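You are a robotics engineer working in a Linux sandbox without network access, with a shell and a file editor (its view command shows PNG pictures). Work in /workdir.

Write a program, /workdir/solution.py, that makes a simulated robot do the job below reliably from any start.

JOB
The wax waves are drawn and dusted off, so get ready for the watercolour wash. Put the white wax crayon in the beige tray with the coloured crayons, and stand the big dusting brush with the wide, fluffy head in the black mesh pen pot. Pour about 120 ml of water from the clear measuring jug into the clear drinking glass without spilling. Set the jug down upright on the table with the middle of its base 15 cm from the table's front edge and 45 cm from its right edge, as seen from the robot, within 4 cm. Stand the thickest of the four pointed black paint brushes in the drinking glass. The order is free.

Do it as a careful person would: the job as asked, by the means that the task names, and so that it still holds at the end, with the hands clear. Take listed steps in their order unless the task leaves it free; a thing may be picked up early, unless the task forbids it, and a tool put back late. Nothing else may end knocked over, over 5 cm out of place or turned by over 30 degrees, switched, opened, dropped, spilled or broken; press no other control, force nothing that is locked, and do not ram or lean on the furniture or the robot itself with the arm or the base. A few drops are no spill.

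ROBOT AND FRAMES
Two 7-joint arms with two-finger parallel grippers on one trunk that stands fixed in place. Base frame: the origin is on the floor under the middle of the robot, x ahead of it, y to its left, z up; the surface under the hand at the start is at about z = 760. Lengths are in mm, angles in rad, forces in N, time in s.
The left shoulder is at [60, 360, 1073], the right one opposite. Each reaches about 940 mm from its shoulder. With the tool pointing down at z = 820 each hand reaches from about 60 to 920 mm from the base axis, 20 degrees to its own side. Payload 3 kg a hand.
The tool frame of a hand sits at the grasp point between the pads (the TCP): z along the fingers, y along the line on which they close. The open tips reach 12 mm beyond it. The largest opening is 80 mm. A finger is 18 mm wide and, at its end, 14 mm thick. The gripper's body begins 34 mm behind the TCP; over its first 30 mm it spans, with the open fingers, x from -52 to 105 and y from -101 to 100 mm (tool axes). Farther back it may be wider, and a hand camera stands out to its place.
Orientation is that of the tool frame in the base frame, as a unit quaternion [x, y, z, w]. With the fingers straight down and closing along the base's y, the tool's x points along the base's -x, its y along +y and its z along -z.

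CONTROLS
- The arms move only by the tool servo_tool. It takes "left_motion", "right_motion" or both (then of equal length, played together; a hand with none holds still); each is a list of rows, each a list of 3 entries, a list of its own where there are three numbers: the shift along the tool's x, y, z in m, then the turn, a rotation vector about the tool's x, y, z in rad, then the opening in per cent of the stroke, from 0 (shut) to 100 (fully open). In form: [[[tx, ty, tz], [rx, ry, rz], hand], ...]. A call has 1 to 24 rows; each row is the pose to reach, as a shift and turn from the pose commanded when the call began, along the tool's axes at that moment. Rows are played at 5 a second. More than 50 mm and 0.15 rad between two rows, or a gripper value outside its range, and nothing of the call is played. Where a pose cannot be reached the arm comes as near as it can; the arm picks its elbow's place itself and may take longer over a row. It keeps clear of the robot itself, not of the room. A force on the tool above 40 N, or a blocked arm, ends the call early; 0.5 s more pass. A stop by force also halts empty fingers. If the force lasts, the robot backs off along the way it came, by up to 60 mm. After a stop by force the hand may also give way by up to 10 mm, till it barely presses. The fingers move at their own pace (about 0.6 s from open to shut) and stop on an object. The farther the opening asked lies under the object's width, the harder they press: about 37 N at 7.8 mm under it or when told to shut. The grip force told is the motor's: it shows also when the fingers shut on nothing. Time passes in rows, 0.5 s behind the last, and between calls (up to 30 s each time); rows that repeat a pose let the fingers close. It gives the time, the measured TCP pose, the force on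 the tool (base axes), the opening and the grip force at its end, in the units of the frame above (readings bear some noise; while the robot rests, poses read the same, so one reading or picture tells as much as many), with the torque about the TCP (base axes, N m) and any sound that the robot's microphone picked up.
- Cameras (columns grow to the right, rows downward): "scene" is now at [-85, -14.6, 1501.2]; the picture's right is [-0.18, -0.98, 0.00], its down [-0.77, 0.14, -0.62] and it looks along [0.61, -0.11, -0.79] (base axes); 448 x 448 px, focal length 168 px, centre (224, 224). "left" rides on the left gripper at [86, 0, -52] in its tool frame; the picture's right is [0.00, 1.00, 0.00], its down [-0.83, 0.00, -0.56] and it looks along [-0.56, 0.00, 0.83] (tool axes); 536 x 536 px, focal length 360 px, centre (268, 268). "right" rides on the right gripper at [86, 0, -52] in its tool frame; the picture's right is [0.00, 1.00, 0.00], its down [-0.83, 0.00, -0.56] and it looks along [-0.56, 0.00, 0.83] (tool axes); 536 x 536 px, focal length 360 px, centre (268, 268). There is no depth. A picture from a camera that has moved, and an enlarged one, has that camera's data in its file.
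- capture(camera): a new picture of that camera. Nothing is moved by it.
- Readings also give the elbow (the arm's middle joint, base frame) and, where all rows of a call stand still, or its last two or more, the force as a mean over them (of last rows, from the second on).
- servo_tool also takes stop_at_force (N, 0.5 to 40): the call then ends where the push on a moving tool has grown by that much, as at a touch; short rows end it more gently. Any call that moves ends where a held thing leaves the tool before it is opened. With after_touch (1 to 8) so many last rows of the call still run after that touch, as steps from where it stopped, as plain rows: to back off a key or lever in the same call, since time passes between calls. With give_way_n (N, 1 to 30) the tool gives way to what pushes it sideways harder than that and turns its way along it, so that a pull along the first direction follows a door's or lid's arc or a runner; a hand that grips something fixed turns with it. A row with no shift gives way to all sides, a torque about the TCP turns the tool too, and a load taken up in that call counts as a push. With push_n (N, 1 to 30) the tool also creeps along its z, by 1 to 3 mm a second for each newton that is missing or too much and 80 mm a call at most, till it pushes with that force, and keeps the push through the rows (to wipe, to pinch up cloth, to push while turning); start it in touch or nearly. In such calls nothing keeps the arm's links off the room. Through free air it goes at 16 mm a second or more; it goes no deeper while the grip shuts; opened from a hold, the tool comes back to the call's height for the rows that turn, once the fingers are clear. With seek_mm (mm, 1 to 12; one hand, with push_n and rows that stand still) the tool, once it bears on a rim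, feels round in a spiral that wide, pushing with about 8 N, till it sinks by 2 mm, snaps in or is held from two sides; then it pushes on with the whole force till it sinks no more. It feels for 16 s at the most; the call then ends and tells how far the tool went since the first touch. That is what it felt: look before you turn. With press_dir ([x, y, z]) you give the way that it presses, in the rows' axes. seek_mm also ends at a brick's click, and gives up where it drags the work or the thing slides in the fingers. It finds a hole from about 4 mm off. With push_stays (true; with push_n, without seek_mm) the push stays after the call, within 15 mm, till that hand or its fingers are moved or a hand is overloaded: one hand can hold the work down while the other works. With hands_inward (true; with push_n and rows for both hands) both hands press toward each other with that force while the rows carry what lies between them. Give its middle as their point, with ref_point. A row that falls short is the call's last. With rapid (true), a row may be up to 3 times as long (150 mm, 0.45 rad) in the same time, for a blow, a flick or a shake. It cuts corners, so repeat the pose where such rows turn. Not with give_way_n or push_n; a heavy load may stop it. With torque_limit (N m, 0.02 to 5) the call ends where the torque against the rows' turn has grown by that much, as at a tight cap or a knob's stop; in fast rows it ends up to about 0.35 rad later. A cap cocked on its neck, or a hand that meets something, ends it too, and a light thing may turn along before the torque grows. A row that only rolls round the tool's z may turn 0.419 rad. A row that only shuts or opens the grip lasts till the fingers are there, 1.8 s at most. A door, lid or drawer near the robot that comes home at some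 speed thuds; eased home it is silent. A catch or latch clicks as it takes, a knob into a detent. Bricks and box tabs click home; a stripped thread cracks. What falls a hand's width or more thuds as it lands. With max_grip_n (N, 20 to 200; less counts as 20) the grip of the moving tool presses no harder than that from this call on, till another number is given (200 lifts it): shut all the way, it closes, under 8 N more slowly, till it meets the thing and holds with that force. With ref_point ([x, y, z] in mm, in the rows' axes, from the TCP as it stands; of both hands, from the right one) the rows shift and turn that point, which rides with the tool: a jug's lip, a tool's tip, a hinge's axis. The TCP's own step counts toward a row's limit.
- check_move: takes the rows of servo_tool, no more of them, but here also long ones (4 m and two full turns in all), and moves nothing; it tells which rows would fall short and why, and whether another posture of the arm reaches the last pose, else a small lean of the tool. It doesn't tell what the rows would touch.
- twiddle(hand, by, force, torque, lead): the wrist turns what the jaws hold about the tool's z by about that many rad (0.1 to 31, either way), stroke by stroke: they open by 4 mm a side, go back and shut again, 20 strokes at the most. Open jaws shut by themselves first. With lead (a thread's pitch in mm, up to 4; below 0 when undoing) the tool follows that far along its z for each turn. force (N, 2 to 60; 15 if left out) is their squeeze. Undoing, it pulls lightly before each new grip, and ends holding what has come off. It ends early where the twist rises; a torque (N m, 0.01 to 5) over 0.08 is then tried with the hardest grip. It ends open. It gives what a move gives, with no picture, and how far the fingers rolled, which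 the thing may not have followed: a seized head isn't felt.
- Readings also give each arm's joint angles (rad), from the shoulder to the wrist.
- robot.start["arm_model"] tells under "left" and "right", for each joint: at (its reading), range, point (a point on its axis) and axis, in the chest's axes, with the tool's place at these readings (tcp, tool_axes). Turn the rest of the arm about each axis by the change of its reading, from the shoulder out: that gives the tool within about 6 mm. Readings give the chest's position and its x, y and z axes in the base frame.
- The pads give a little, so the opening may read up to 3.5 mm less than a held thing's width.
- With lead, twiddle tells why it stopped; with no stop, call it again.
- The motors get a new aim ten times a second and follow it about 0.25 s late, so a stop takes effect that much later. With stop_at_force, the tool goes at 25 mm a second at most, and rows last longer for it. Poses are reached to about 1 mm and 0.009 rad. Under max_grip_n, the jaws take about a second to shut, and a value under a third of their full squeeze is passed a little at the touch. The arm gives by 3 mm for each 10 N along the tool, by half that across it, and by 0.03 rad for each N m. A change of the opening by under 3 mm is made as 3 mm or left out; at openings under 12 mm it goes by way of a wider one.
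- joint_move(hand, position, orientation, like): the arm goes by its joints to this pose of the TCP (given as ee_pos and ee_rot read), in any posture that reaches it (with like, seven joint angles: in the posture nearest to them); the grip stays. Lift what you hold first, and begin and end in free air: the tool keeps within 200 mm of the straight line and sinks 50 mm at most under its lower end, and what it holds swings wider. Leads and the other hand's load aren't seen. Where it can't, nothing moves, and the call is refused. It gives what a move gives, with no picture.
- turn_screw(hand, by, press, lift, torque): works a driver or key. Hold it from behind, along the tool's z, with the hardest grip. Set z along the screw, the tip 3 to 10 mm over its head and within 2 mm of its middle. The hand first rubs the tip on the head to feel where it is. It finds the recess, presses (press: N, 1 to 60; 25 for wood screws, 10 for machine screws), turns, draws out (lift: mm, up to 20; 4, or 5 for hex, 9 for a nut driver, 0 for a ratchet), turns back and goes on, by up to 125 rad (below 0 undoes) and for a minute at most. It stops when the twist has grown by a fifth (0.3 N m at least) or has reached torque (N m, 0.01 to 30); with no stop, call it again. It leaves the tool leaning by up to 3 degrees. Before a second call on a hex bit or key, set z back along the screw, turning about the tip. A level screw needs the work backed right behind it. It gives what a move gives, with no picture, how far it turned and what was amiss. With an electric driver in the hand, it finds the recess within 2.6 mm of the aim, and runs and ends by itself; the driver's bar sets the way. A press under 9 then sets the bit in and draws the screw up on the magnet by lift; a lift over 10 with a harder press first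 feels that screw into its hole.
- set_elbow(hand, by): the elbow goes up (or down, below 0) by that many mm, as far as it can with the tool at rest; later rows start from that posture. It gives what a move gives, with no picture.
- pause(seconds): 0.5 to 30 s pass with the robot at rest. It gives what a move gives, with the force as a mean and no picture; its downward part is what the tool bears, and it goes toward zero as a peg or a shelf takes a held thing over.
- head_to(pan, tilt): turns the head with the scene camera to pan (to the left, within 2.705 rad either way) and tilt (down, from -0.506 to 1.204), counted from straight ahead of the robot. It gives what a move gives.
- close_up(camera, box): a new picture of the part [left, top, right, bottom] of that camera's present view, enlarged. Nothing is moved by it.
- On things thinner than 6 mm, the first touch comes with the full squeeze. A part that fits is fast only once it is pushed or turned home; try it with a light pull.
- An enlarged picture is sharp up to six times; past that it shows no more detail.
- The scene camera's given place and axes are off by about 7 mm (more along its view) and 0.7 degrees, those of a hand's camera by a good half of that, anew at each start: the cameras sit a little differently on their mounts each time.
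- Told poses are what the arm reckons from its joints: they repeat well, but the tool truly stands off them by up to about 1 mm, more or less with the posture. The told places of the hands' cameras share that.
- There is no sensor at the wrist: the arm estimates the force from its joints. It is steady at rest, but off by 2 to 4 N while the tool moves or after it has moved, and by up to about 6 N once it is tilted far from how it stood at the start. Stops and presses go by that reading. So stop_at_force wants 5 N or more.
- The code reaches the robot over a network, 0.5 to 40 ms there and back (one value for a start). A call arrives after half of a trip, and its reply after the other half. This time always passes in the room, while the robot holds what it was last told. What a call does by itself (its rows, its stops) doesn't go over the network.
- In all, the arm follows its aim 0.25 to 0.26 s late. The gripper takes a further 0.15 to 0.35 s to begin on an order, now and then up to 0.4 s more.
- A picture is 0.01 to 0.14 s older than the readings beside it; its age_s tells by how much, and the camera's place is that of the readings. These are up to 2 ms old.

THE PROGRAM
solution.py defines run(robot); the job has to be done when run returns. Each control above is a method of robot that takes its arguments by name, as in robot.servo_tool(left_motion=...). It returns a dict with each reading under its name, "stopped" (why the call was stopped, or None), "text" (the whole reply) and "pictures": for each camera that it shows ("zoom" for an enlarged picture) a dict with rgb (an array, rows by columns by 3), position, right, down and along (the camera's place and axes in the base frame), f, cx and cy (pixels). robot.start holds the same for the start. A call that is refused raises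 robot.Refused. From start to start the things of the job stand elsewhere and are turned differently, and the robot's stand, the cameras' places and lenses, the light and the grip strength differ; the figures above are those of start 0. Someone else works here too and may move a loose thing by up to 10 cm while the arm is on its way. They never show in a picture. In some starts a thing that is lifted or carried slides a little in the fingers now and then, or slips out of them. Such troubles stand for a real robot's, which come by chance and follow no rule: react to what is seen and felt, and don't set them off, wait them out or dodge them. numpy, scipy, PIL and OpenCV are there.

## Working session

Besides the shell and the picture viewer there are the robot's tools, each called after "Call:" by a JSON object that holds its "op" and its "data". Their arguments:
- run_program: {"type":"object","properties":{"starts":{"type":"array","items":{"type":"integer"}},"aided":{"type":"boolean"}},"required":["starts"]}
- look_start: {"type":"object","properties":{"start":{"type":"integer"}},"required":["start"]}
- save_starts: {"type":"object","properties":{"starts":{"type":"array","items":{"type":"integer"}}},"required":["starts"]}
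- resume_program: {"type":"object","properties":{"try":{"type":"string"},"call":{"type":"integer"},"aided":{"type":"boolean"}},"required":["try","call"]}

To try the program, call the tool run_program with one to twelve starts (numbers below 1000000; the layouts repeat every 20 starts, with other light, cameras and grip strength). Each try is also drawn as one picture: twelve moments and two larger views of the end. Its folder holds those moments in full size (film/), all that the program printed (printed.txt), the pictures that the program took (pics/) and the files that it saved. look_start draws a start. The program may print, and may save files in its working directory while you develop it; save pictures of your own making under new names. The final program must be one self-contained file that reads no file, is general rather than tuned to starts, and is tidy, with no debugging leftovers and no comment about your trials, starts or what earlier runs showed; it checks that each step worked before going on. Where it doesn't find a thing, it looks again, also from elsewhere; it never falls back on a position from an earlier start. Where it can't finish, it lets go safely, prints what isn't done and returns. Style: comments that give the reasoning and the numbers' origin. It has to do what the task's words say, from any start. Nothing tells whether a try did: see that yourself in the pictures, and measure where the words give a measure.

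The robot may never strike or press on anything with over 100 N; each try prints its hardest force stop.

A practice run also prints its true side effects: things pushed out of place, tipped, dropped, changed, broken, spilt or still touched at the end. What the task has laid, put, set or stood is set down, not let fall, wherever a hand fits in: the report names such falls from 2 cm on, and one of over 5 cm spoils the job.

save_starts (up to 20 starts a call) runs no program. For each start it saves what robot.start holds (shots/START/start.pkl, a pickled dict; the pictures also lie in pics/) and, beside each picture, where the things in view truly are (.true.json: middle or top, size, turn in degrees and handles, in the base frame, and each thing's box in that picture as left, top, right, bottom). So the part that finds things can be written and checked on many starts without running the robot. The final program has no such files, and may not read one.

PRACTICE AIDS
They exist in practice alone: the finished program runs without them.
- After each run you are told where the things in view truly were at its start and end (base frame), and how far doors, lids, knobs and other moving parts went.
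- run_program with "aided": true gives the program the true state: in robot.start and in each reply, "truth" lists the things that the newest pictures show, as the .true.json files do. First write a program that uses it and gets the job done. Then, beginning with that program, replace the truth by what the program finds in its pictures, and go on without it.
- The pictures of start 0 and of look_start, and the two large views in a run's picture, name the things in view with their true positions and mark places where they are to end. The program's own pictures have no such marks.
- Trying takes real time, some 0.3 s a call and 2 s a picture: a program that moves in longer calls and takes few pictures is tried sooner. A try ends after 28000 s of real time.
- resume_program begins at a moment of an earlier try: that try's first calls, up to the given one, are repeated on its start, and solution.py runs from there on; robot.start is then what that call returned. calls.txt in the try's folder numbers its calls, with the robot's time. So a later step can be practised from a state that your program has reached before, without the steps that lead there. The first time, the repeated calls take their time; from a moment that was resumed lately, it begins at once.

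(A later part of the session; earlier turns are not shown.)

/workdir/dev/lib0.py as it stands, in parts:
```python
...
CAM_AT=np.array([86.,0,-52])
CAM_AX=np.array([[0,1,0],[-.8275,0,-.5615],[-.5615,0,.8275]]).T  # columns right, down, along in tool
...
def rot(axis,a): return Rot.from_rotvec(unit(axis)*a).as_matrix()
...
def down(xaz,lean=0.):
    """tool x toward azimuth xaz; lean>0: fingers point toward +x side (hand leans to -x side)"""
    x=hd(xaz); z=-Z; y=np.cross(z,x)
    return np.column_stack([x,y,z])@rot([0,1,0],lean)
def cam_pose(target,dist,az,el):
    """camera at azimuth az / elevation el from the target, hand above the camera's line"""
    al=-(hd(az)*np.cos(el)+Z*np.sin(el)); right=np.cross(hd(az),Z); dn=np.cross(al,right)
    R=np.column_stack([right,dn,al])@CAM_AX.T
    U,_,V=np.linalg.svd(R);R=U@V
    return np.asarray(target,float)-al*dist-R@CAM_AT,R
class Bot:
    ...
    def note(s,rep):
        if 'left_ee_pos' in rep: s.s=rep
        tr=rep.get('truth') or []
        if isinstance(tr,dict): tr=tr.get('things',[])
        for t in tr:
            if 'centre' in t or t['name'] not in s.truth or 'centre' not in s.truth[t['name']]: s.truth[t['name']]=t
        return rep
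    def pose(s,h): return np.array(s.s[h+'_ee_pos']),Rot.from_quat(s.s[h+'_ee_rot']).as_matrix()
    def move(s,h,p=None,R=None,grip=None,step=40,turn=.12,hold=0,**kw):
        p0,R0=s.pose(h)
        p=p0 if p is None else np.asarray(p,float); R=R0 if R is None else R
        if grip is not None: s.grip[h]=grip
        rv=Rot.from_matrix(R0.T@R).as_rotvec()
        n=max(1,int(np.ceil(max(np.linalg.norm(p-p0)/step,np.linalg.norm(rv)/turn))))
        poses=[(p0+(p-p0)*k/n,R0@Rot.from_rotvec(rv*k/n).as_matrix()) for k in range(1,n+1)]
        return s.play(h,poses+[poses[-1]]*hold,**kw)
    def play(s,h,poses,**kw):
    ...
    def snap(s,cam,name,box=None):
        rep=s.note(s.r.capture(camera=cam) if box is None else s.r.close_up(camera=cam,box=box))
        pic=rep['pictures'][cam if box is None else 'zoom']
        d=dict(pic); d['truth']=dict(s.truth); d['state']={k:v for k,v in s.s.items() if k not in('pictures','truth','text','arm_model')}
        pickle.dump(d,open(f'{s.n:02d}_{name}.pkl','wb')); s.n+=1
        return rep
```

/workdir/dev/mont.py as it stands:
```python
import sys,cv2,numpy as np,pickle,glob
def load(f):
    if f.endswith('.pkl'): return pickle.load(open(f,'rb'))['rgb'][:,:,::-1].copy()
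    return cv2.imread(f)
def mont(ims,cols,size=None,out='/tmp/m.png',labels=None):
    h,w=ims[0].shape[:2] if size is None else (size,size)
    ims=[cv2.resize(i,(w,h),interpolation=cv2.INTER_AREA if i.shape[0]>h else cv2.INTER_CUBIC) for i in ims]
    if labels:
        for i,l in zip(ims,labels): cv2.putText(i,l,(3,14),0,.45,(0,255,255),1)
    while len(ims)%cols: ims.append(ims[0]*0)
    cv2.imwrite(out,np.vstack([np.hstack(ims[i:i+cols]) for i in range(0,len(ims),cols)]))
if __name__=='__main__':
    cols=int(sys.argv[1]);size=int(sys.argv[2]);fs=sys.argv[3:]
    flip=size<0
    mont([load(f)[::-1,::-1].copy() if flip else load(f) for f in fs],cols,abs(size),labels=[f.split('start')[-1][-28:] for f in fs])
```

View /tmp/m.png

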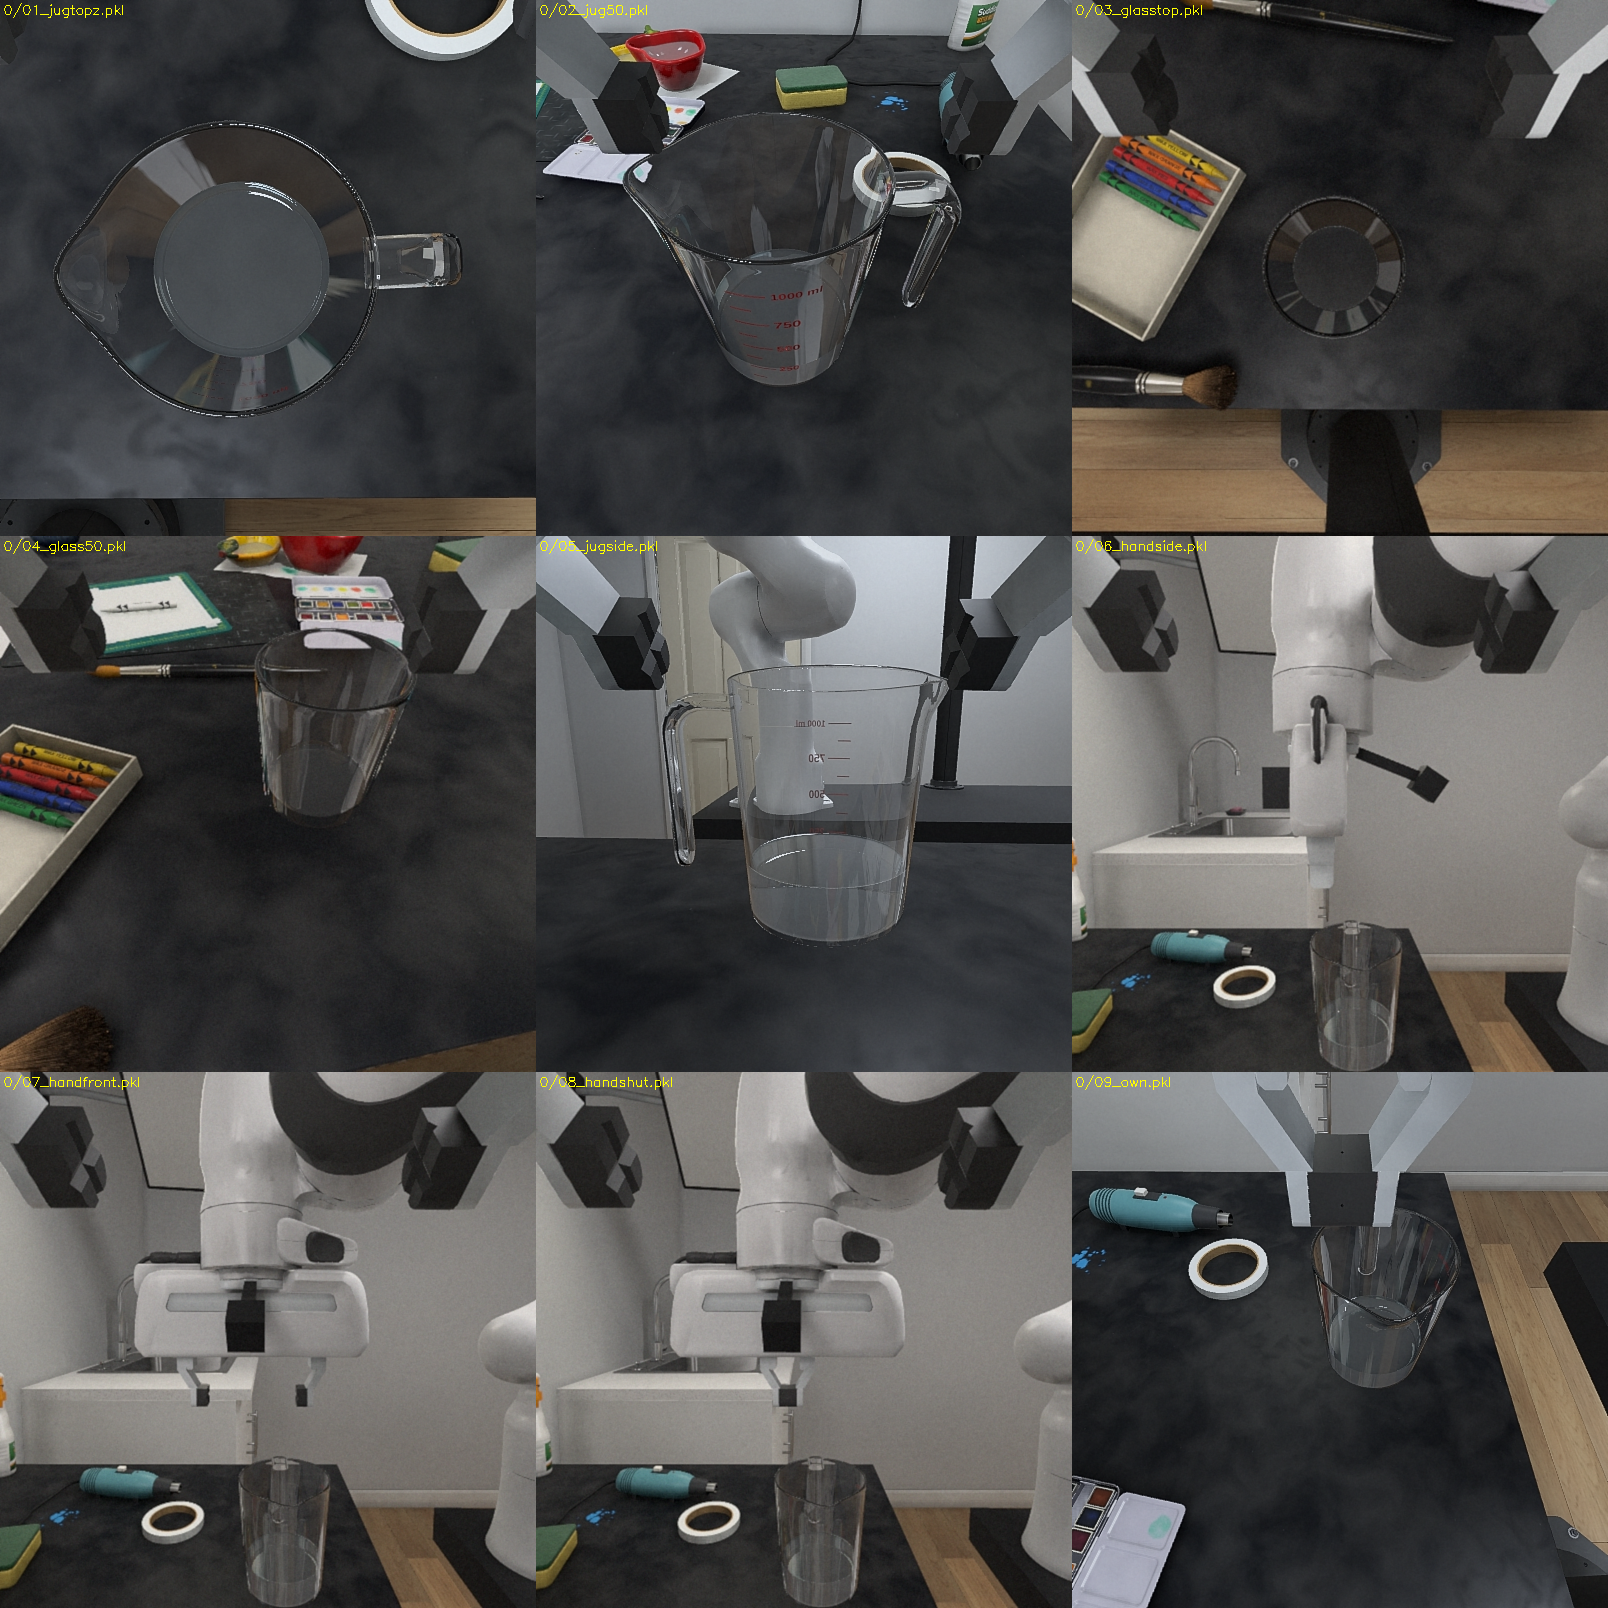

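```bash
cd /workdir && cat > dev/rect.py <<'E'
import numpy as np,cv2,pickle
def proj(p,P):
    d=np.asarray(P,float)-p['position'];z=d@p['along']
    return np.stack([p['cx']+p['f']*(d@p['right'])/z-.5,p['cy']+p['f']*(d@p['down'])/z-.5],-1)
def plane(p,o,eu,ev,ur,vr,sc,grid=10,gam=.7):
    us=np.arange(ur[0],ur[1],1/sc);vs=np.arange(vr[1],vr[0],-1/sc)
    U,V=np.meshgrid(us,vs)
    uv=proj(p,np.asarray(o,float)+U[...,None]*np.asarray(eu,float)+V[...,None]*np.asarray(ev,float)).astype('f')
    im=cv2.remap(p['rgb'],uv[...,0],uv[...,1],cv2.INTER_CUBIC)[:,:,::-1]
    im=(255*(im/255.)**gam).astype('u1').copy()
    if grid:
      for u in range(int(np.ceil(ur[0]/grid))*grid,int(ur[1]),grid):
        for v in range(int(np.ceil(vr[0]/grid))*grid,int(vr[1]),grid):
            cv2.circle(im,(int((u-ur[0])*sc),int((vr[1]-v)*sc)),1 if (u%50 or v%50) else 3,(0,255,255),-1)
        if u%50==0: cv2.putText(im,str(u),(int((u-ur[0])*sc),12),0,.4,(0,255,0))
      for v in range(int(np.ceil(vr[0]/50))*50,int(vr[1]),50): cv2.putText(im,str(v),(0,int((vr[1]-v)*sc)),0,.4,(0,255,0))
    return im
def L(f): return pickle.load(open(f,'rb'))
def hd(a): return np.array([np.cos(a),np.sin(a),0])
E
cat > /tmp/a.py <<'E'
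import sys;sys.path.insert(0,'dev')
from rect import *
h=hd(np.radians(-87));n=hd(np.radians(3))
a=plane(L('runs/002_start0/05_jugside.pkl'),[465,-300,760],h,[0,0,1],(-100,100),(-20,160),4.5)
b=plane(L('runs/002_start0/01_jugtopz.pkl'),[465,-300,904],h,n,(-100,100),(-90,90),4.5)
cv2.imwrite('/tmp/m.png',np.hstack([a,b]))
E
python3 /tmp/a.py
```

```text
(no output)
```

View /tmp/m.png

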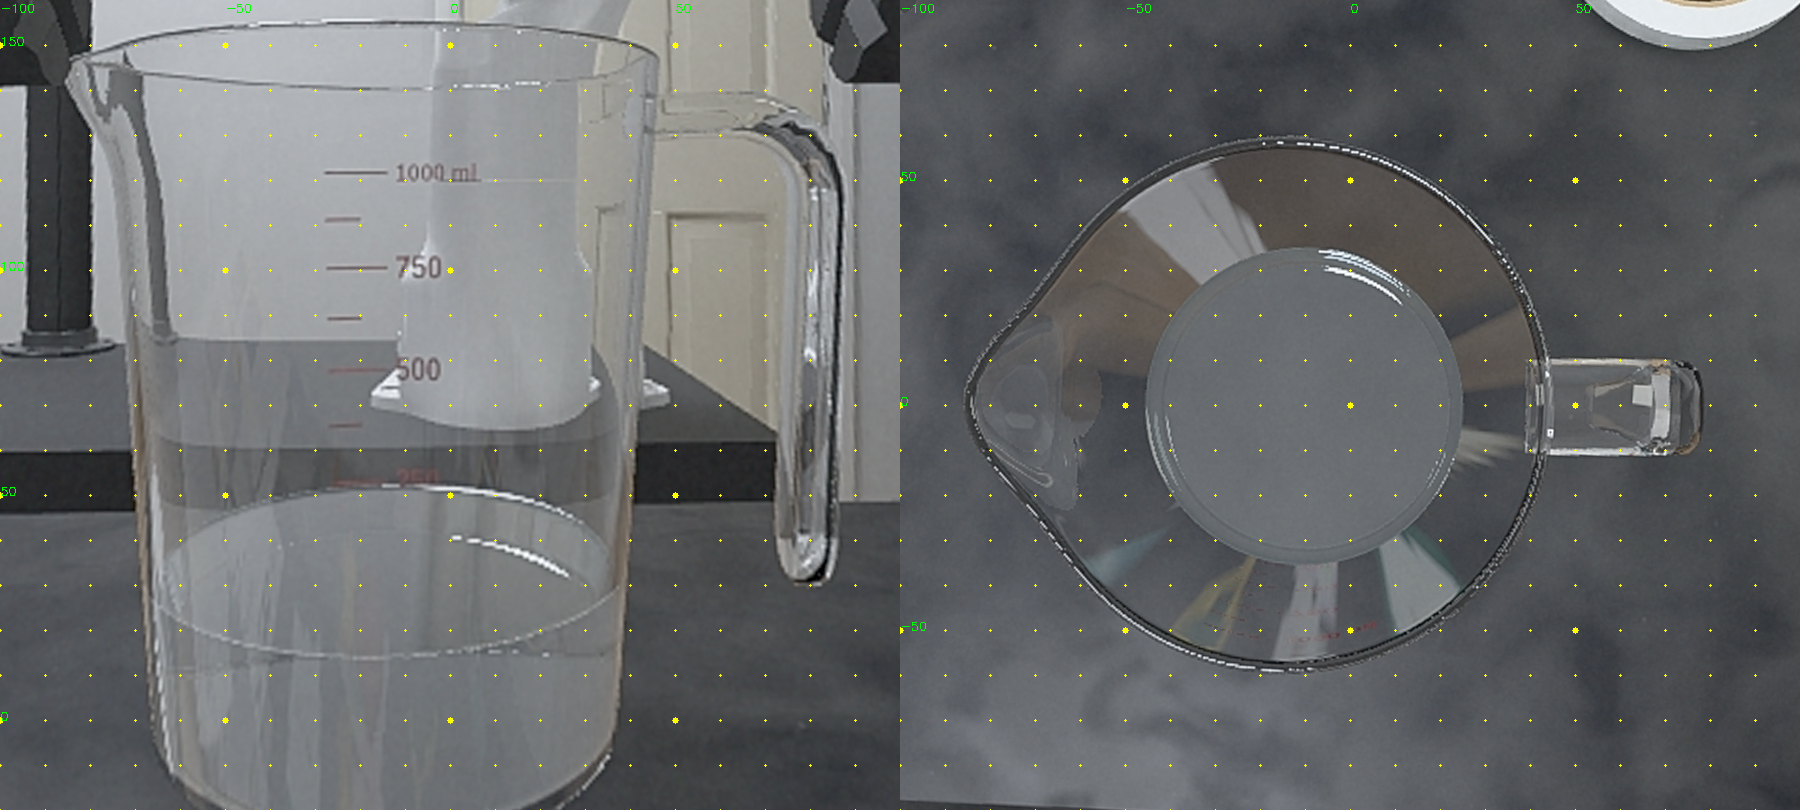

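```bash
cd /workdir && cat > dev/e2.py <<'E'
def run(robot):
    b=Bot(robot); D=np.radians
    b.snap('right','pad',[0,340,180,520])
    def J():
        j=b.truth['measuring jug']; return (j['centre'],j['yaw'],j['tilt'],j['foot_top_z'],j['handles'],b.s['right_opening'],b.s['right_finger_force'],b.s['right_ft_force'],b.s['right_wrist_torque'])
    for lean,r,z in [(45,88,124),(45,84,120),(0,80,132),(0,93,118),(30,88,122),(60,93,112),(80,94.5,105)]:
        j=b.truth['measuring jug']; a=D(j['yaw']); c=np.array(j['centre'])-14.5*hd(a); c[2]=760
        R=down(a,-D(lean)); p=c+hd(a)*r+Z*z
        b.move('right',p-R[:,2]*70,R,grip=70)
        b.move('right',p,R,step=20)
        if lean==45 and r==88: b.snap('right','pre')
        b.move('right',grip=0,hold=5)
        print(lean,r,z,'q',b.s['right_joint angles'],b.s['right_elbow']); print(' shut',J())
        b.move('right',p+Z*40,R,step=8); print(' lift',J())
        b.note(robot.pause(seconds=10)); print(' wait',J(), b.pose('right')[0]-p, Rot.from_matrix(R.T@b.pose('right')[1]).as_rotvec())
        if r==88: b.snap('right','held')
        b.move('right',p,R,step=8); b.move('right',grip=70,hold=4); print(' down',J())
        b.move('right',p-R[:,2]*70,R)
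E
cat dev/lib0.py dev/e2.py > solution.py
```

```text
(no output)
```

Call:
{"op": "run_program", "data": {"starts": [0], "aided": true}}

```text
start 0: the program ran to its end; ended at 157 s after 60 calls; force stops 1, the hardest at 45 N; side effects: none; picture: runs/003_start0/film.png
truly, at the start (base frame, mm): white wax crayon middle [786.0, 155.0, 768.0], turned 93.0 degrees; crayon tray top [469.0, 221.0, 762.0], turned 151.0 degrees; soft dusting brush middle [346.0, 239.0, 770.0], turned -92.0 degrees; pen pot top [590.0, 390.0, 764.0], turned -90.0 degrees; measuring jug middle [465.0, -300.0, 832.0], turned -87.0 degrees; brush glass middle [434.0, 66.0, 806.0], turned -30.0 degrees; front of the craft table top [455.0, 100.0, 760.0], turned -90.0 degrees; thick paint brush middle [632.0, 86.0, 766.0], turned 81.0 degrees; pen pot middle [590.0, 390.0, 809.0], turned -90.0 degrees; mixing flap middle [668.0, -71.0, 771.0], turned to 180.0 degrees (shut 0.0, open 180.0); brown paint pan middle [705.0, -127.0, 766.0], turned -101.0 degrees; dark indigo paint pan middle [708.0, -111.0, 766.0], turned -101.0 degrees; pink paint pan middle [711.0, -95.0, 766.0], turned -101.0 degrees; dark green paint pan middle [740.0, -132.0, 766.0], turned -101.0 degrees; orange pan of yellow paint middle [715.0, -73.0, 766.0], turned -101.0 degrees; red paint pan middle [743.0, -112.0, 766.0], turned -101.0 degrees
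truly, at the end (base frame, mm): white wax crayon middle [786.0, 155.0, 768.0], turned 93.0 degrees; crayon tray top [469.0, 221.0, 762.0], turned 151.0 degrees; soft dusting brush middle [346.0, 239.0, 770.0], turned -92.0 degrees; pen pot top [590.0, 390.0, 764.0], turned -90.0 degrees; measuring jug middle [468.0, -325.0, 832.0], turned -87.0 degrees; brush glass middle [434.0, 66.0, 806.0], turned -30.0 degrees; front of the craft table top [455.0, 100.0, 760.0], turned -90.0 degrees; thick paint brush middle [632.0, 86.0, 766.0], turned 81.0 degrees; roll of paper tape middle [645.0, -410.0, 766.0], turned -90.0 degrees; craft heat tool middle [750.0, -500.0, 786.0], turned 170.0 degrees; pen pot middle [590.0, 390.0, 809.0], turned -90.0 degrees; sponge middle [860.0, -310.0, 776.0]; green wax crayon middle [485.0, 212.0, 766.0], turned -119.0 degrees; blue wax crayon middle [495.0, 207.0, 766.0], turned -118.0 degrees; crayon tray middle [469.0, 221.0, 769.0], turned 151.0 degrees; red wax crayon middle [505.0, 201.0, 766.0], turned -119.0 degrees
truly, parts that move: mixing flap turns from 0 (shut) to 180 (open) degrees: 180 at the start, 180 to 180 on the way, 180 at the end; heat tool switch slides from 0 (shut) to 12 (open) mm: 0 at the start, 0 to 0 on the way, 0 at the end
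, -0.14])
 wait ([469.0, -330.0, 862.0], -87.0, 8, [778.0, 946.0], [[473.0, -408.0, 881.0]], 22.0, 37.2, [2.4, -0.8, -6.7], [-0.21, 0.22, -0.14]) [ 0.19162743 -0.60758152 40.2       ] [1.37741893e-03 1.45149670e-03 1.00027240e-06]
 down ([469.0, -324.0, 832.0], -87.0, 0, [760.0, 905.0], [[472.0, -404.0, 840.0]], 55.8, 0.1, [1.7, 0.2, -0.3], [-0.03, 0.11, 0.16])
30 88 122 q [0.291, 0.075, -0.531, 2.539, 0.74, 0.859, -2.447] [162.9, -372.8, 1382.8]
 shut ([469.0, -324.0, 832.0], -87.0, 0, [760.0, 905.0], [[473.0, -404.0, 840.0]], 22.0, 37.5, [0.4, -0.4, 0.3], [-0.21, -0.07, 0.31])
 lift ([469.0, -324.0, 872.0], -87.0, 1, [799.0, 946.0], [[473.0, -404.0, 880.0]], 22.0, 37.5, [0.7, -1.3, -5.5], [-0.3, 0.03, 0.11])
 wait ([469.0, -324.0, 871.0], -87.0, 1, [797.0, 945.0], [[473.0, -404.0, 879.0]], 22.0, 36.8, [0.3, -1.1, -5.6], [-0.32, 0.02, 0.12]) [-2.46692784e-01 -7.29195539e-04  3.99000000e+01] [ 0.00310529 -0.00160213 -0.00267097]
 down ([469.0, -324.0, 832.0], -87.0, 0, [760.0, 905.0], [[473.0, -404.0, 840.0]], 55.8, 0.0, [0.7, -0.9, -0.6], [-0.1, -0.04, 0.32])
60 93 112 q [0.115, 0.379, -0.569, 2.332, 1.031, 1.459, -2.794] [245.0, -383.1, 1341.1]
 shut ([469.0, -324.0, 832.0], -87.0, 0, [760.0, 905.0], [[473.0, -404.0, 840.0]], 22.0, 37.2, [-0.1, -1.3, 1.0], [-0.36, -0.29, 0.29])
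 lift ([469.0, -326.0, 871.0], -87.0, 1, [797.0, 946.0], [[473.0, -406.0, 881.0]], 22.0, 37.0, [0.8, -1.6, -4.3], [-0.56, -0.12, 0.18])
 wait ([469.0, -326.0, 871.0], -87.0, 2, [795.0, 946.0], [[473.0, -406.0, 881.0]], 22.0, 36.8, [0.7, -1.6, -4.1], [-0.58, -0.13, 0.16]) [ 0.39162743 -0.70758152 39.9       ] [-0.00131202  0.00276203 -0.00074835]
 down ([469.0, -326.0, 832.0], -87.0, 0, [760.0, 905.0], [[473.0, -406.0, 840.0]], 55.8, 0.0, [1.6, -0.1, -1.0], [-0.23, 0.05, 0.56])
80 94.5 105 q [-0.094, 0.599, -0.459, 2.175, 1.096, 1.817, -2.901] [294.8, -419.0, 1291.9]
 shut ([469.0, -326.0, 832.0], -87.0, 0, [760.0, 905.0], [[473.0, -406.0, 840.0]], 21.7, 37.5, [3.4, 0.0, 1.1], [-0.53, -0.38, 0.66])
 lift ([469.0, -325.0, 873.0], -87.0, 0, [801.0, 946.0], [[473.0, -405.0, 881.0]], 21.7, 37.0, [1.7, 0.0, -3.5], [-0.75, -0.15, 0.35])
 wait ([469.0, -325.0, 873.0], -87.0, 0, [800.0, 946.0], [[473.0, -405.0, 880.0]], 21.7, 37.3, [1.6, 0.0, -3.5], [-0.76, -0.15, 0.35]) [ 0.4131235  -0.10963722 40.3       ] [-6.10337581e-05 -3.42704424e-04  2.55956082e-03]
 down ([468.0, -325.0, 832.0], -87.0, 0, [760.0, 905.0], [[473.0, -405.0, 840.0]], 55.8, 0.0, [2.0, -0.3, 0.6], [-0.46, -0.22, 0.59])
```

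```bash
cd /workdir; head -22 runs/003_start0/printed.txt | cut -c1-200; ls runs/003_start0; python3 dev/mont.py 4 -450 runs/003_start0/0*.pkl
```

```text
45 88 124 q [0.342, 0.161, -0.632, 2.489, 0.948, 1.119, -2.625] [186.1, -367.0, 1373.8]
 shut ([465.0, -300.0, 832.0], -87.0, 0, [760.0, 905.0], [[469.0, -380.0, 840.0]], 22.0, 36.9, [0.4, -1.1, -0.7], [-0.14, -0.25, 0.26])
STOP stopped in row 6 (right hand): the held thing left the tool; the commanded pose is now the measured one
 lift ([466.0, -320.0, 832.0], -87.0, 0, [760.0, 905.0], [[471.0, -400.0, 840.0]], 0.0, 29.2, [0.3, -0.7, -2.0], [-0.05, -0.05, 0.05])
 wait ([466.0, -320.0, 832.0], -87.0, 0, [760.0, 905.0], [[471.0, -400.0, 840.0]], 0.0, 28.6, [0.4, -0.8, -2.1], [-0.04, -0.04, 0.06]) [ 0.25330722  0.0992708  39.6       ] [-3.14503520e-03 -2.3127411
STOP stopped in row 5 (right hand): the force on the tool passed its limit at 45 N (the readings are from after the stop); the commanded pose is now the measured one
 down ([466.0, -320.0, 832.0], -87.0, 0, [760.0, 905.0], [[470.0, -400.0, 840.0]], 56.1, 0.0, [1.3, 0.2, -0.7], [-0.39, -0.02, 0.27])
45 84 120 q [0.283, 0.187, -0.613, 2.468, 0.939, 1.141, -2.653] [193.1, -371.0, 1371.0]
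 shut ([466.0, -320.0, 832.0], -87.0, 0, [760.0, 905.0], [[470.0, -400.0, 840.0]], 21.4, 37.1, [1.3, -1.8, 0.1], [-0.16, -0.08, 0.23])
 lift ([467.0, -324.0, 867.0], -87.0, 5, [787.0, 946.0], [[471.0, -404.0, 881.0]], 21.4, 36.8, [0.4, -1.0, -5.3], [-0.53, -0.11, 0.15])
 wait ([467.0, -325.0, 866.0], -87.0, 5, [786.0, 946.0], [[471.0, -404.0, 881.0]], 21.4, 36.9, [0.4, -0.9, -5.3], [-0.54, -0.11, 0.15]) [ 0.16265104 -0.29524733 40.2       ] [0.00211801 0.00312766 0.0
 down ([466.0, -321.0, 832.0], -87.0, 0, [760.0, 905.0], [[470.0, -401.0, 840.0]], 56.4, 0.0, [0.8, 0.1, -0.6], [-0.13, -0.07, 0.47])
0 80 132 q [0.241, -0.063, -0.312, 2.688, -0.033, 0.522, -1.67] [122.9, -370.9, 1393.1]
 shut ([466.0, -321.0, 832.0], -87.0, 0, [760.0, 905.0], [[470.0, -401.0, 840.0]], 22.0, 37.1, [1.5, -1.0, -0.1], [0.08, 0.02, 0.01])
 lift ([467.0, -322.0, 872.0], -88.0, 1, [797.0, 946.0], [[470.0, -402.0, 880.0]], 21.7, 36.6, [0.0, 0.4, -5.1], [-0.39, -0.02, -0.08])
 wait ([467.0, -322.0, 871.0], -87.0, 2, [795.0, 946.0], [[470.0, -403.0, 880.0]], 22.0, 36.7, [0.0, 0.3, -5.2], [-0.36, -0.03, -0.09]) [-0.42800513 -0.28976547 39.8       ] [-0.00420343 -0.00152452  
 down ([468.0, -323.0, 832.0], -87.0, 0, [760.0, 905.0], [[472.0, -403.0, 840.0]], 55.8, 0.0, [2.0, -0.3, -1.4], [0.06, 0.16, 0.07])
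0 93 118 q [0.229, -0.01, -0.33, 2.683, -0.007, 0.469, -1.719] [138.9, -369.0, 1390.0]
 shut ([468.0, -323.0, 832.0], -87.0, 0, [760.0, 905.0], [[472.0, -403.0, 840.0]], 22.0, 37.2, [0.4, -0.5, 0.7], [-0.03, -0.07, 0.07])
 lift ([469.0, -329.0, 863.0], -87.0, 8, [780.0, 947.0], [[473.0, -408.0, 881.0]], 22.0, 37.5, [2.6, -0.8, -6.5], [-0.22, 0.25, -0.14])
 wait ([469.0, -330.0, 862.0], -87.0, 8, [778.0, 946.0], [[473.0, -408.0, 881.0]], 22.0, 37.2, [2.4, -0.8, -6.7], [-0.21, 0.22, -0.14]) [ 0.19162743 -0.60758152 40.2       ] [1.37741893e-03 1.45149670
 down ([469.0, -324.0, 832.0], -87.0, 0, [760.0, 905.0], [[472.0, -404.0, 840.0]], 55.8, 0.1, [1.7, 0.2, -0.3], [-0.03, 0.11, 0.16])
00_pad.pkl
01_pre.pkl
02_held.pkl
03_held.pkl
calls.txt
film
film.png
pics
printed.txt
solution.py
```

View /tmp/m.png

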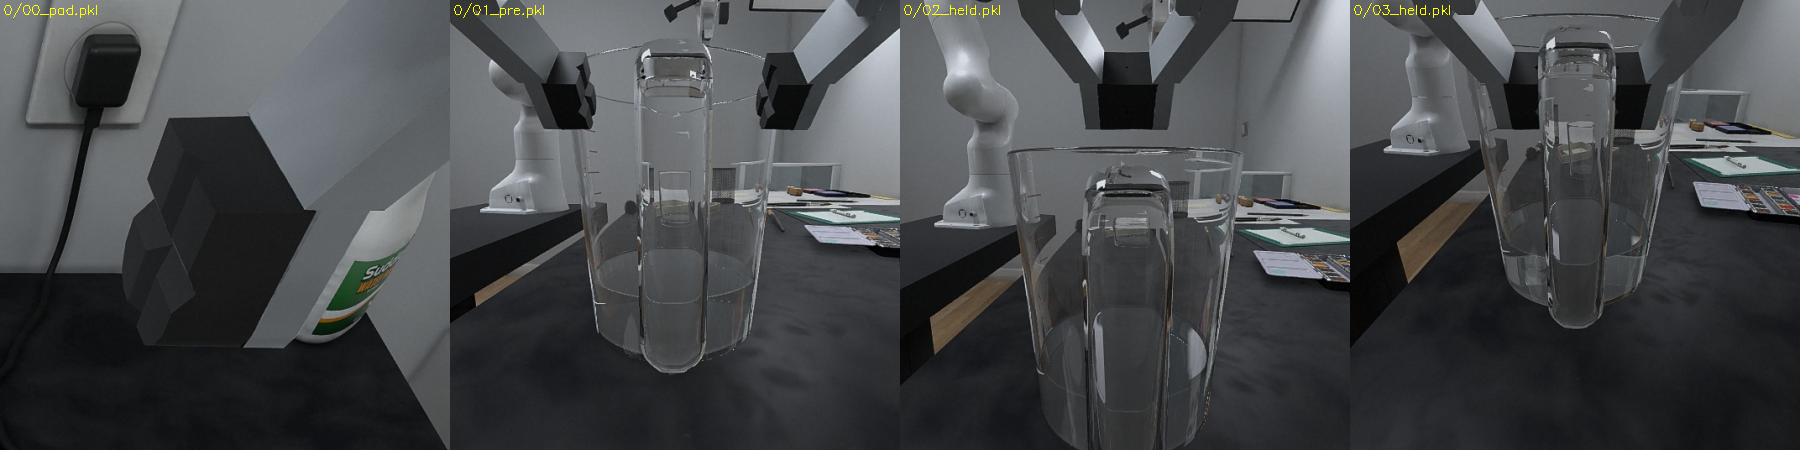

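```bash
cd /workdir && cat > /tmp/a.py <<'E'
import sys;sys.path.insert(0,'dev')
from rect import *
from scipy.spatial.transform import Rotation as Rot
out=[]
for f,ax in (('06_handside',0),('07_handfront',1)):
    p=L(f'runs/002_start0/{f}.pkl');s=p['state'];R=Rot.from_quat(s['right_ee_rot']).as_matrix()
    out.append(plane(p,s['right_ee_pos'],R[:,ax],-R[:,2],(-130,140),(-30,260),3))
cv2.imwrite('/tmp/m.png',np.hstack(out))
E
python3 /tmp/a.py
```

```text
(no output)
```

View /tmp/m.png

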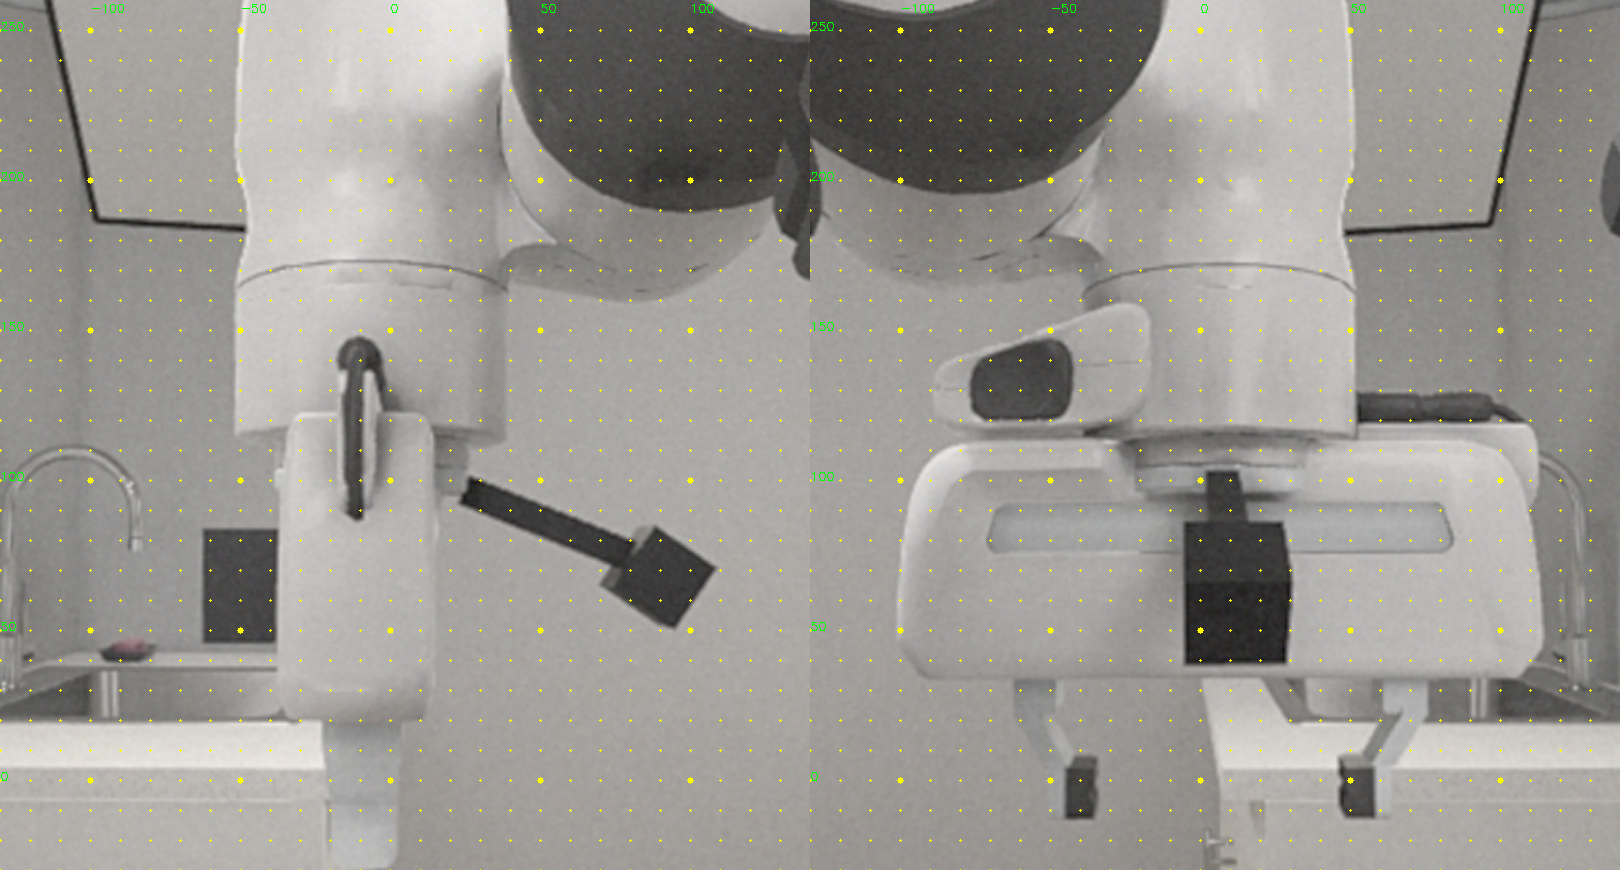

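```bash
cd /workdir && cat >> dev/lib0.py <<'E'
SIDE={'left':1,'right':-1}
def split(R):
    """R = swing @ down(yaw)"""
    ax=np.cross(-Z,R[:,2]); s=np.linalg.norm(ax)
    sw=ax/max(s,1e-9)*np.arctan2(s,-R[2,2])
    x=Rot.from_rotvec(-sw).apply(R[:,0])
    return sw,np.arctan2(x[1],x[0])
def near(a,ref): return ref+(a-ref+np.pi)%(2*np.pi)-np.pi
def travel(b,h,p,R,step=40,turn=.12,grip=None,**kw):
    p0,R0=b.pose(h); p=np.asarray(p,float); sg=SIDE[h]
    if grip is not None: b.grip[h]=grip
    az=lambda p,R:np.arctan2((p-207*R[:,2])[1]-360*sg,(p-207*R[:,2])[0]-60)
    s0,y0=split(R0); s1,y1=split(R)
    y0=near(y0,az(p0,R0)+np.pi+sg*b.s[h+'_joint angles'][6]); y1=near(y1,az(p,R)+np.pi-sg*np.pi/4)
    n=max(1,int(np.ceil(max(np.linalg.norm(p-p0)/step,(np.linalg.norm(s1-s0)+abs(y1-y0))/turn))))
    return b.play(h,[(p0+(p-p0)*t,Rot.from_rotvec(s0+(s1-s0)*t).as_matrix()@down(y0+(y1-y0)*t)) for t in np.arange(1,n+1)/n],**kw)
E
cat > dev/e3.py <<'E'
def run(robot):
    b=Bot(robot); D=np.radians
    def J():
        j=b.truth['measuring jug']; return (j['centre'],j['yaw'],j['tilt'],j['foot_top_z'][1]-j['foot_top_z'][0]-145,b.s['right_opening'],b.s['right_finger_force'],b.s['right_ft_force'][2])
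    travel(b,'left',[450,400,1100],down(np.pi))
    for k,(lean,r,z) in enumerate([(30,76,134),(0,72,135),(0,78,135),(30,76,134),(45,76,134),(40,84,131),(30,88,124),(45,88,124),(20,87,128),(10,87,128),(45,94,100)]):
        j=b.truth['measuring jug']; a=D(j['yaw']); c=np.array(j['centre'])-14.5*hd(a); c[2]=760
        R=down(a,-D(lean)); p=c+hd(a)*r+Z*z
        travel(b,'right',p-R[:,2]*70,R,grip=70)
        j=b.truth['measuring jug']; a=D(j['yaw']); c=np.array(j['centre'])-14.5*hd(a); c[2]=760
        R=down(a,-D(lean)); p=c+hd(a)*r+Z*z
        travel(b,'right',p-R[:,2]*50,R,grip=70)
        if k==0: b.snap('right','pre0')
        b.move('right',p,R,step=20)
        if k==0: b.snap('right','pre')
        b.move('right',grip=0,hold=5)
        print(lean,r,z,'q',b.s['right_joint angles'])
        b.move('right',p+Z*40,R,step=8); print(' lift',J())
        if b.s['right_opening']<10: continue
        b.note(robot.pause(seconds=15)); print(' wait',J())
        b.move('right',p,R,step=8); b.move('right',grip=70,hold=4)
        b.move('right',p-R[:,2]*70,R)
E
cat dev/lib0.py dev/e3.py > solution.py
```

```text
(no output)
```

Call:
{"op": "run_program", "data": {"starts": [1], "aided": true}}

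```text
start 1: the program ran to its end; ended at 305 s after 103 calls; force stops 0; side effects: none; picture: runs/004_start1/film.png
truly, at the start (base frame, mm): white wax crayon middle [736.0, 105.0, 768.0], turned 93.0 degrees; crayon tray top [394.0, 397.0, 762.0], turned -124.0 degrees; soft dusting brush middle [313.0, -13.0, 770.0], turned 112.0 degrees; pen pot top [540.0, 340.0, 764.0], turned -90.0 degrees; measuring jug middle [383.0, -194.0, 832.0], turned 5.0 degrees; brush glass middle [388.0, 224.0, 806.0], turned 85.0 degrees; front of the craft table top [405.0, 50.0, 760.0], turned -90.0 degrees; thick paint brush middle [535.0, 38.0, 766.0], turned -74.0 degrees; pen pot middle [540.0, 340.0, 809.0], turned -90.0 degrees; crayon tray middle [394.0, 397.0, 769.0], turned -124.0 degrees; green wax crayon middle [404.0, 412.0, 766.0], turned -34.0 degrees; blue wax crayon middle [410.0, 421.0, 766.0], turned -33.0 degrees; red wax crayon middle [417.0, 431.0, 766.0], turned -34.0 degrees; orange wax crayon middle [423.0, 441.0, 766.0], turned -33.0 degrees; yellow wax crayon middle [430.0, 450.0, 766.0], turned -34.0 degrees; fine paint brush middle [672.0, 274.0, 763.0], turned 4.0 degrees
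truly, at the end (base frame, mm): white wax crayon middle [736.0, 105.0, 768.0], turned 93.0 degrees; crayon tray top [394.0, 397.0, 762.0], turned -124.0 degrees; soft dusting brush middle [313.0, -13.0, 770.0], turned 112.0 degrees; pen pot top [540.0, 340.0, 764.0], turned -90.0 degrees; measuring jug middle [389.0, -190.0, 832.0], turned 5.0 degrees; brush glass middle [388.0, 224.0, 806.0], turned 85.0 degrees; front of the craft table top [405.0, 50.0, 760.0], turned -90.0 degrees; thick paint brush middle [535.0, 38.0, 766.0], turned -74.0 degrees; mixing flap middle [618.0, -121.0, 771.0], turned to 180.0 degrees (shut 0.0, open 180.0); watercolour tin middle [681.0, -133.0, 766.0], turned -101.0 degrees; watercolour tin lid middle [749.0, -146.0, 764.0], turned to 180.0 degrees (shut 0.0, open 180.0); pen pot middle [540.0, 340.0, 809.0], turned -90.0 degrees; roll of paper tape middle [595.0, -460.0, 766.0], turned -90.0 degrees; blue wax crayon middle [410.0, 421.0, 766.0], turned -33.0 degrees; red wax crayon middle [417.0, 431.0, 766.0], turned -34.0 degrees; green wax crayon middle [404.0, 412.0, 766.0], turned -34.0 degrees
truly, parts that move: mixing flap turns from 0 (shut) to 180 (open) degrees: 180 at the start, 180 to 180 on the way, 180 at the end; watercolour tin lid turns from 0 (shut) to 180 (open) degrees: 180 at the start, 180 to 180 on the way, 180 at the end
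30 76 134 q [0.483, 0.192, -0.12, 2.283, 0.173, 1.18, -2.979]
 lift ([384.0, -195.0, 872.0], 5.0, 0, 1.0, 21.8, 41.3, -4.8)
 wait ([384.0, -195.0, 872.0], 5.0, 0, 1.0, 21.8, 40.4, -4.8)
0 72 135 q [0.555, -0.052, -0.133, 2.67, -0.014, 0.522, -2.793]
 lift ([383.0, -193.0, 873.0], 5.0, 1, 2.0, 21.8, 41.4, -3.9)
 wait ([383.0, -193.0, 872.0], 5.0, 1, 2.0, 21.8, 41.1, -3.7)
0 78 135 q [0.546, -0.038, -0.129, 2.651, -0.014, 0.524, -2.801]
 lift ([394.0, -192.0, 863.0], 5.0, 9, 26.0, 21.8, 41.3, -3.2)
 wait ([397.0, -191.0, 860.0], 5.0, 12, 33.0, 21.8, 41.4, -3.4)
30 76 134 q [0.513, 0.201, -0.148, 2.272, 0.176, 1.185, -2.979]
 lift ([385.0, -192.0, 872.0], 5.0, 0, 1.0, 21.8, 41.2, -5.7)
 wait ([386.0, -192.0, 872.0], 5.0, 0, 1.0, 21.8, 40.8, -5.7)
45 76 134 q [0.49, 0.367, -0.159, 2.068, 0.22, 1.496, -3.014]
 lift ([386.0, -192.0, 871.0], 5.0, 1, 3.0, 21.8, 41.3, -4.0)
 wait ([387.0, -192.0, 871.0], 5.0, 1, 4.0, 21.8, 40.5, -4.7)
40 84 131 q [0.457, 0.337, -0.12, 2.1, 0.199, 1.398, -3.002]
 lift ([387.0, -192.0, 872.0], 5.0, 0, 1.0, 21.8, 41.5, -5.1)
 wait ([386.0, -192.0, 871.0], 5.0, 0, 2.0, 21.8, 40.7, -4.7)
30 88 124 q [0.489, 0.251, -0.126, 2.229, 0.176, 1.175, -2.978]
 lift ([401.0, -190.0, 856.0], 5.0, 14, 38.0, 21.8, 41.1, -5.0)
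 wait ([401.0, -190.0, 855.0], 5.0, 14, 38.0, 21.8, 40.7, -4.7)
45 88 124 q [0.414, 0.415, -0.084, 2.018, 0.202, 1.485, -3.002]
 lift ([404.0, -189.0, 856.0], 5.0, 14, 39.0, 21.8, 41.1, -4.8)
 wait ([404.0, -189.0, 855.0], 5.0, 14, 40.0, 21.8, 41.3, -4.9)
20 87 128 q [0.459, 0.148, -0.079, 2.361, 0.134, 0.965, -2.941]
 lift ([389.0, -191.0, 872.0], 5.0, 0, 1.0, 21.8, 40.8, -4.0)
 wait ([390.0, -191.0, 872.0], 5.0, 0, 0.0, 21.8, 40.9, -4.1)
10 87 128 q [0.445, 0.077, -0.045, 2.482, 0.086, 0.75, -2.897]
 lift ([389.0, -190.0, 873.0], 5.0, 0, 2.0, 21.8, 41.0, -4.9)
 wait ([389.0, -190.0, 872.0], 5.0, 1, 2.0, 21.8, 41.1, -4.8)
45 94 100 q [0.421, 0.48, -0.093, 1.984, 0.206, 1.456, -3.014]
 lift ([389.0, -191.0, 872.0], 5.0, 1, 2.0, 21.8, 40.6, -4.3)
 wait ([389.0, -190.0, 871.0], 5.0, 1, 4.0, 21.8, 41.5, -5.1)
```

```bash
cd /workdir && cat >> dev/lib0.py <<'E'
def zbox(b,h,c,half):
    p,R=b.pose(h); d=(R@CAM_AX).T@(np.asarray(c,float)-p-R@CAM_AT)
    u,v=268+359.6*d[:2]/d[2]; w=min(268,359.6*half/d[2])
    u=np.clip(u,w,536-w);v=np.clip(v,w,536-w)
    return [int(u-w),int(v-w),int(u-w)+int(2*w),int(v-w)+int(2*w)]
E
cat > dev/e4.py <<'E'
def run(robot):
    b=Bot(robot); D=np.radians
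    def J():
        j=b.truth['measuring jug']; return (j['centre'],j['yaw'],j['tilt'],b.s['right_opening'],b.s['right_ft_force'],b.s['right_wrist_torque'])
    travel(b,'left',[450,400,1100],down(np.pi))
    for d in (70,50):
        j=b.truth['measuring jug']; a=D(j['yaw']); c=np.array(j['centre'])-14.5*hd(a); c[2]=760
        R=down(a,-D(32)); p=c+hd(a)*77+Z*134
        travel(b,'right',p-R[:,2]*d,R,grip=100)
    b.snap('right','pre0')
    b.move('right',p,R,step=20); b.snap('right','pre')
    b.move('right',grip=0,hold=5)
    Rj=rot(Z,a); gp=Rj.T@(p-c); gR=Rj.T@R
    b.move('right',p+Z*40,R,step=8); print(' lift',J()); b.snap('right','held')
    b.move('right',p+Z*110,R,step=15)
    g=np.array(b.truth['brush glass']['centre']); g[2]=760
    travel(b,'left',*cam_pose(g+Z*50,330,D(130),D(28)))
    g=np.array(b.truth['brush glass']['centre']); g[2]=760
    A=D(-80); lip=np.array([-72,0,145.])
    def pose(t):
        Rj=rot(Z,A)@rot([0,1,0],-D(t))
        low=(Rj@(np.array([-51,0,0])-lip))[2]
        L=g+hd(A)*np.interp(t,[0,30,60],[50,35,14])+Z*max(92+np.interp(t,[40,60,75],[30,24,16]),np.interp(t,[0,50],[110,40])-low)
        o=L-Rj@lip
        return o+Rj@gp,Rj@gR
    travel(b,'right',*pose(0),step=15,turn=.06)
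    b.play('right',[pose(t) for t in range(2,61,2)])
    b.snap('left','w060',zbox(b,'left',g+Z*50,75))
    t0=60
    for t in [63,65,67,69,70,71,72,73,74,75,76,77,78,79,80]:
        b.play('right',[pose(x) for x in np.linspace(t0,t,4)[1:]]); t0=t
        if t in (73,76): b.snap('left',f's{t:03d}',zbox(b,'left',g+Z*50,75))
        rep=b.note(robot.pause(seconds=2))
        b.snap('left',f'w{t:03d}',zbox(b,'left',g+Z*50,75)); print(t,J(),[k for k in rep if 'sound' in k or 'hear' in k])
    print(b.truth['brush glass'],b.truth['measuring jug'],b.s['right_joint angles'],b.s['left_joint angles'])
    b.snap('left','full');b.snap('right','own')
    b.play('right',[pose(t) for t in range(78,-1,-2)])
    b.snap('left','end',zbox(b,'left',g+Z*50,75))
    f=np.array(b.truth['front of the craft table']['top']); goal=f+[15,-300,0]
    Rj=rot(Z,A)
    travel(b,'right',goal+Rj@gp+Z*110,Rj@gR,step=15)
    b.move('right',goal+Rj@gp+Z*10,Rj@gR,step=15)
    b.move('right',goal+Rj@gp-Z*5,Rj@gR,step=3,stop_at_force=6); print(J(),b.pose('right')[0])
    b.move('right',grip=100,hold=4); p,R=b.pose('right'); b.move('right',p-R[:,2]*100)
E
cat dev/lib0.py dev/e4.py > solution.py
```

```text
(no output)
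```

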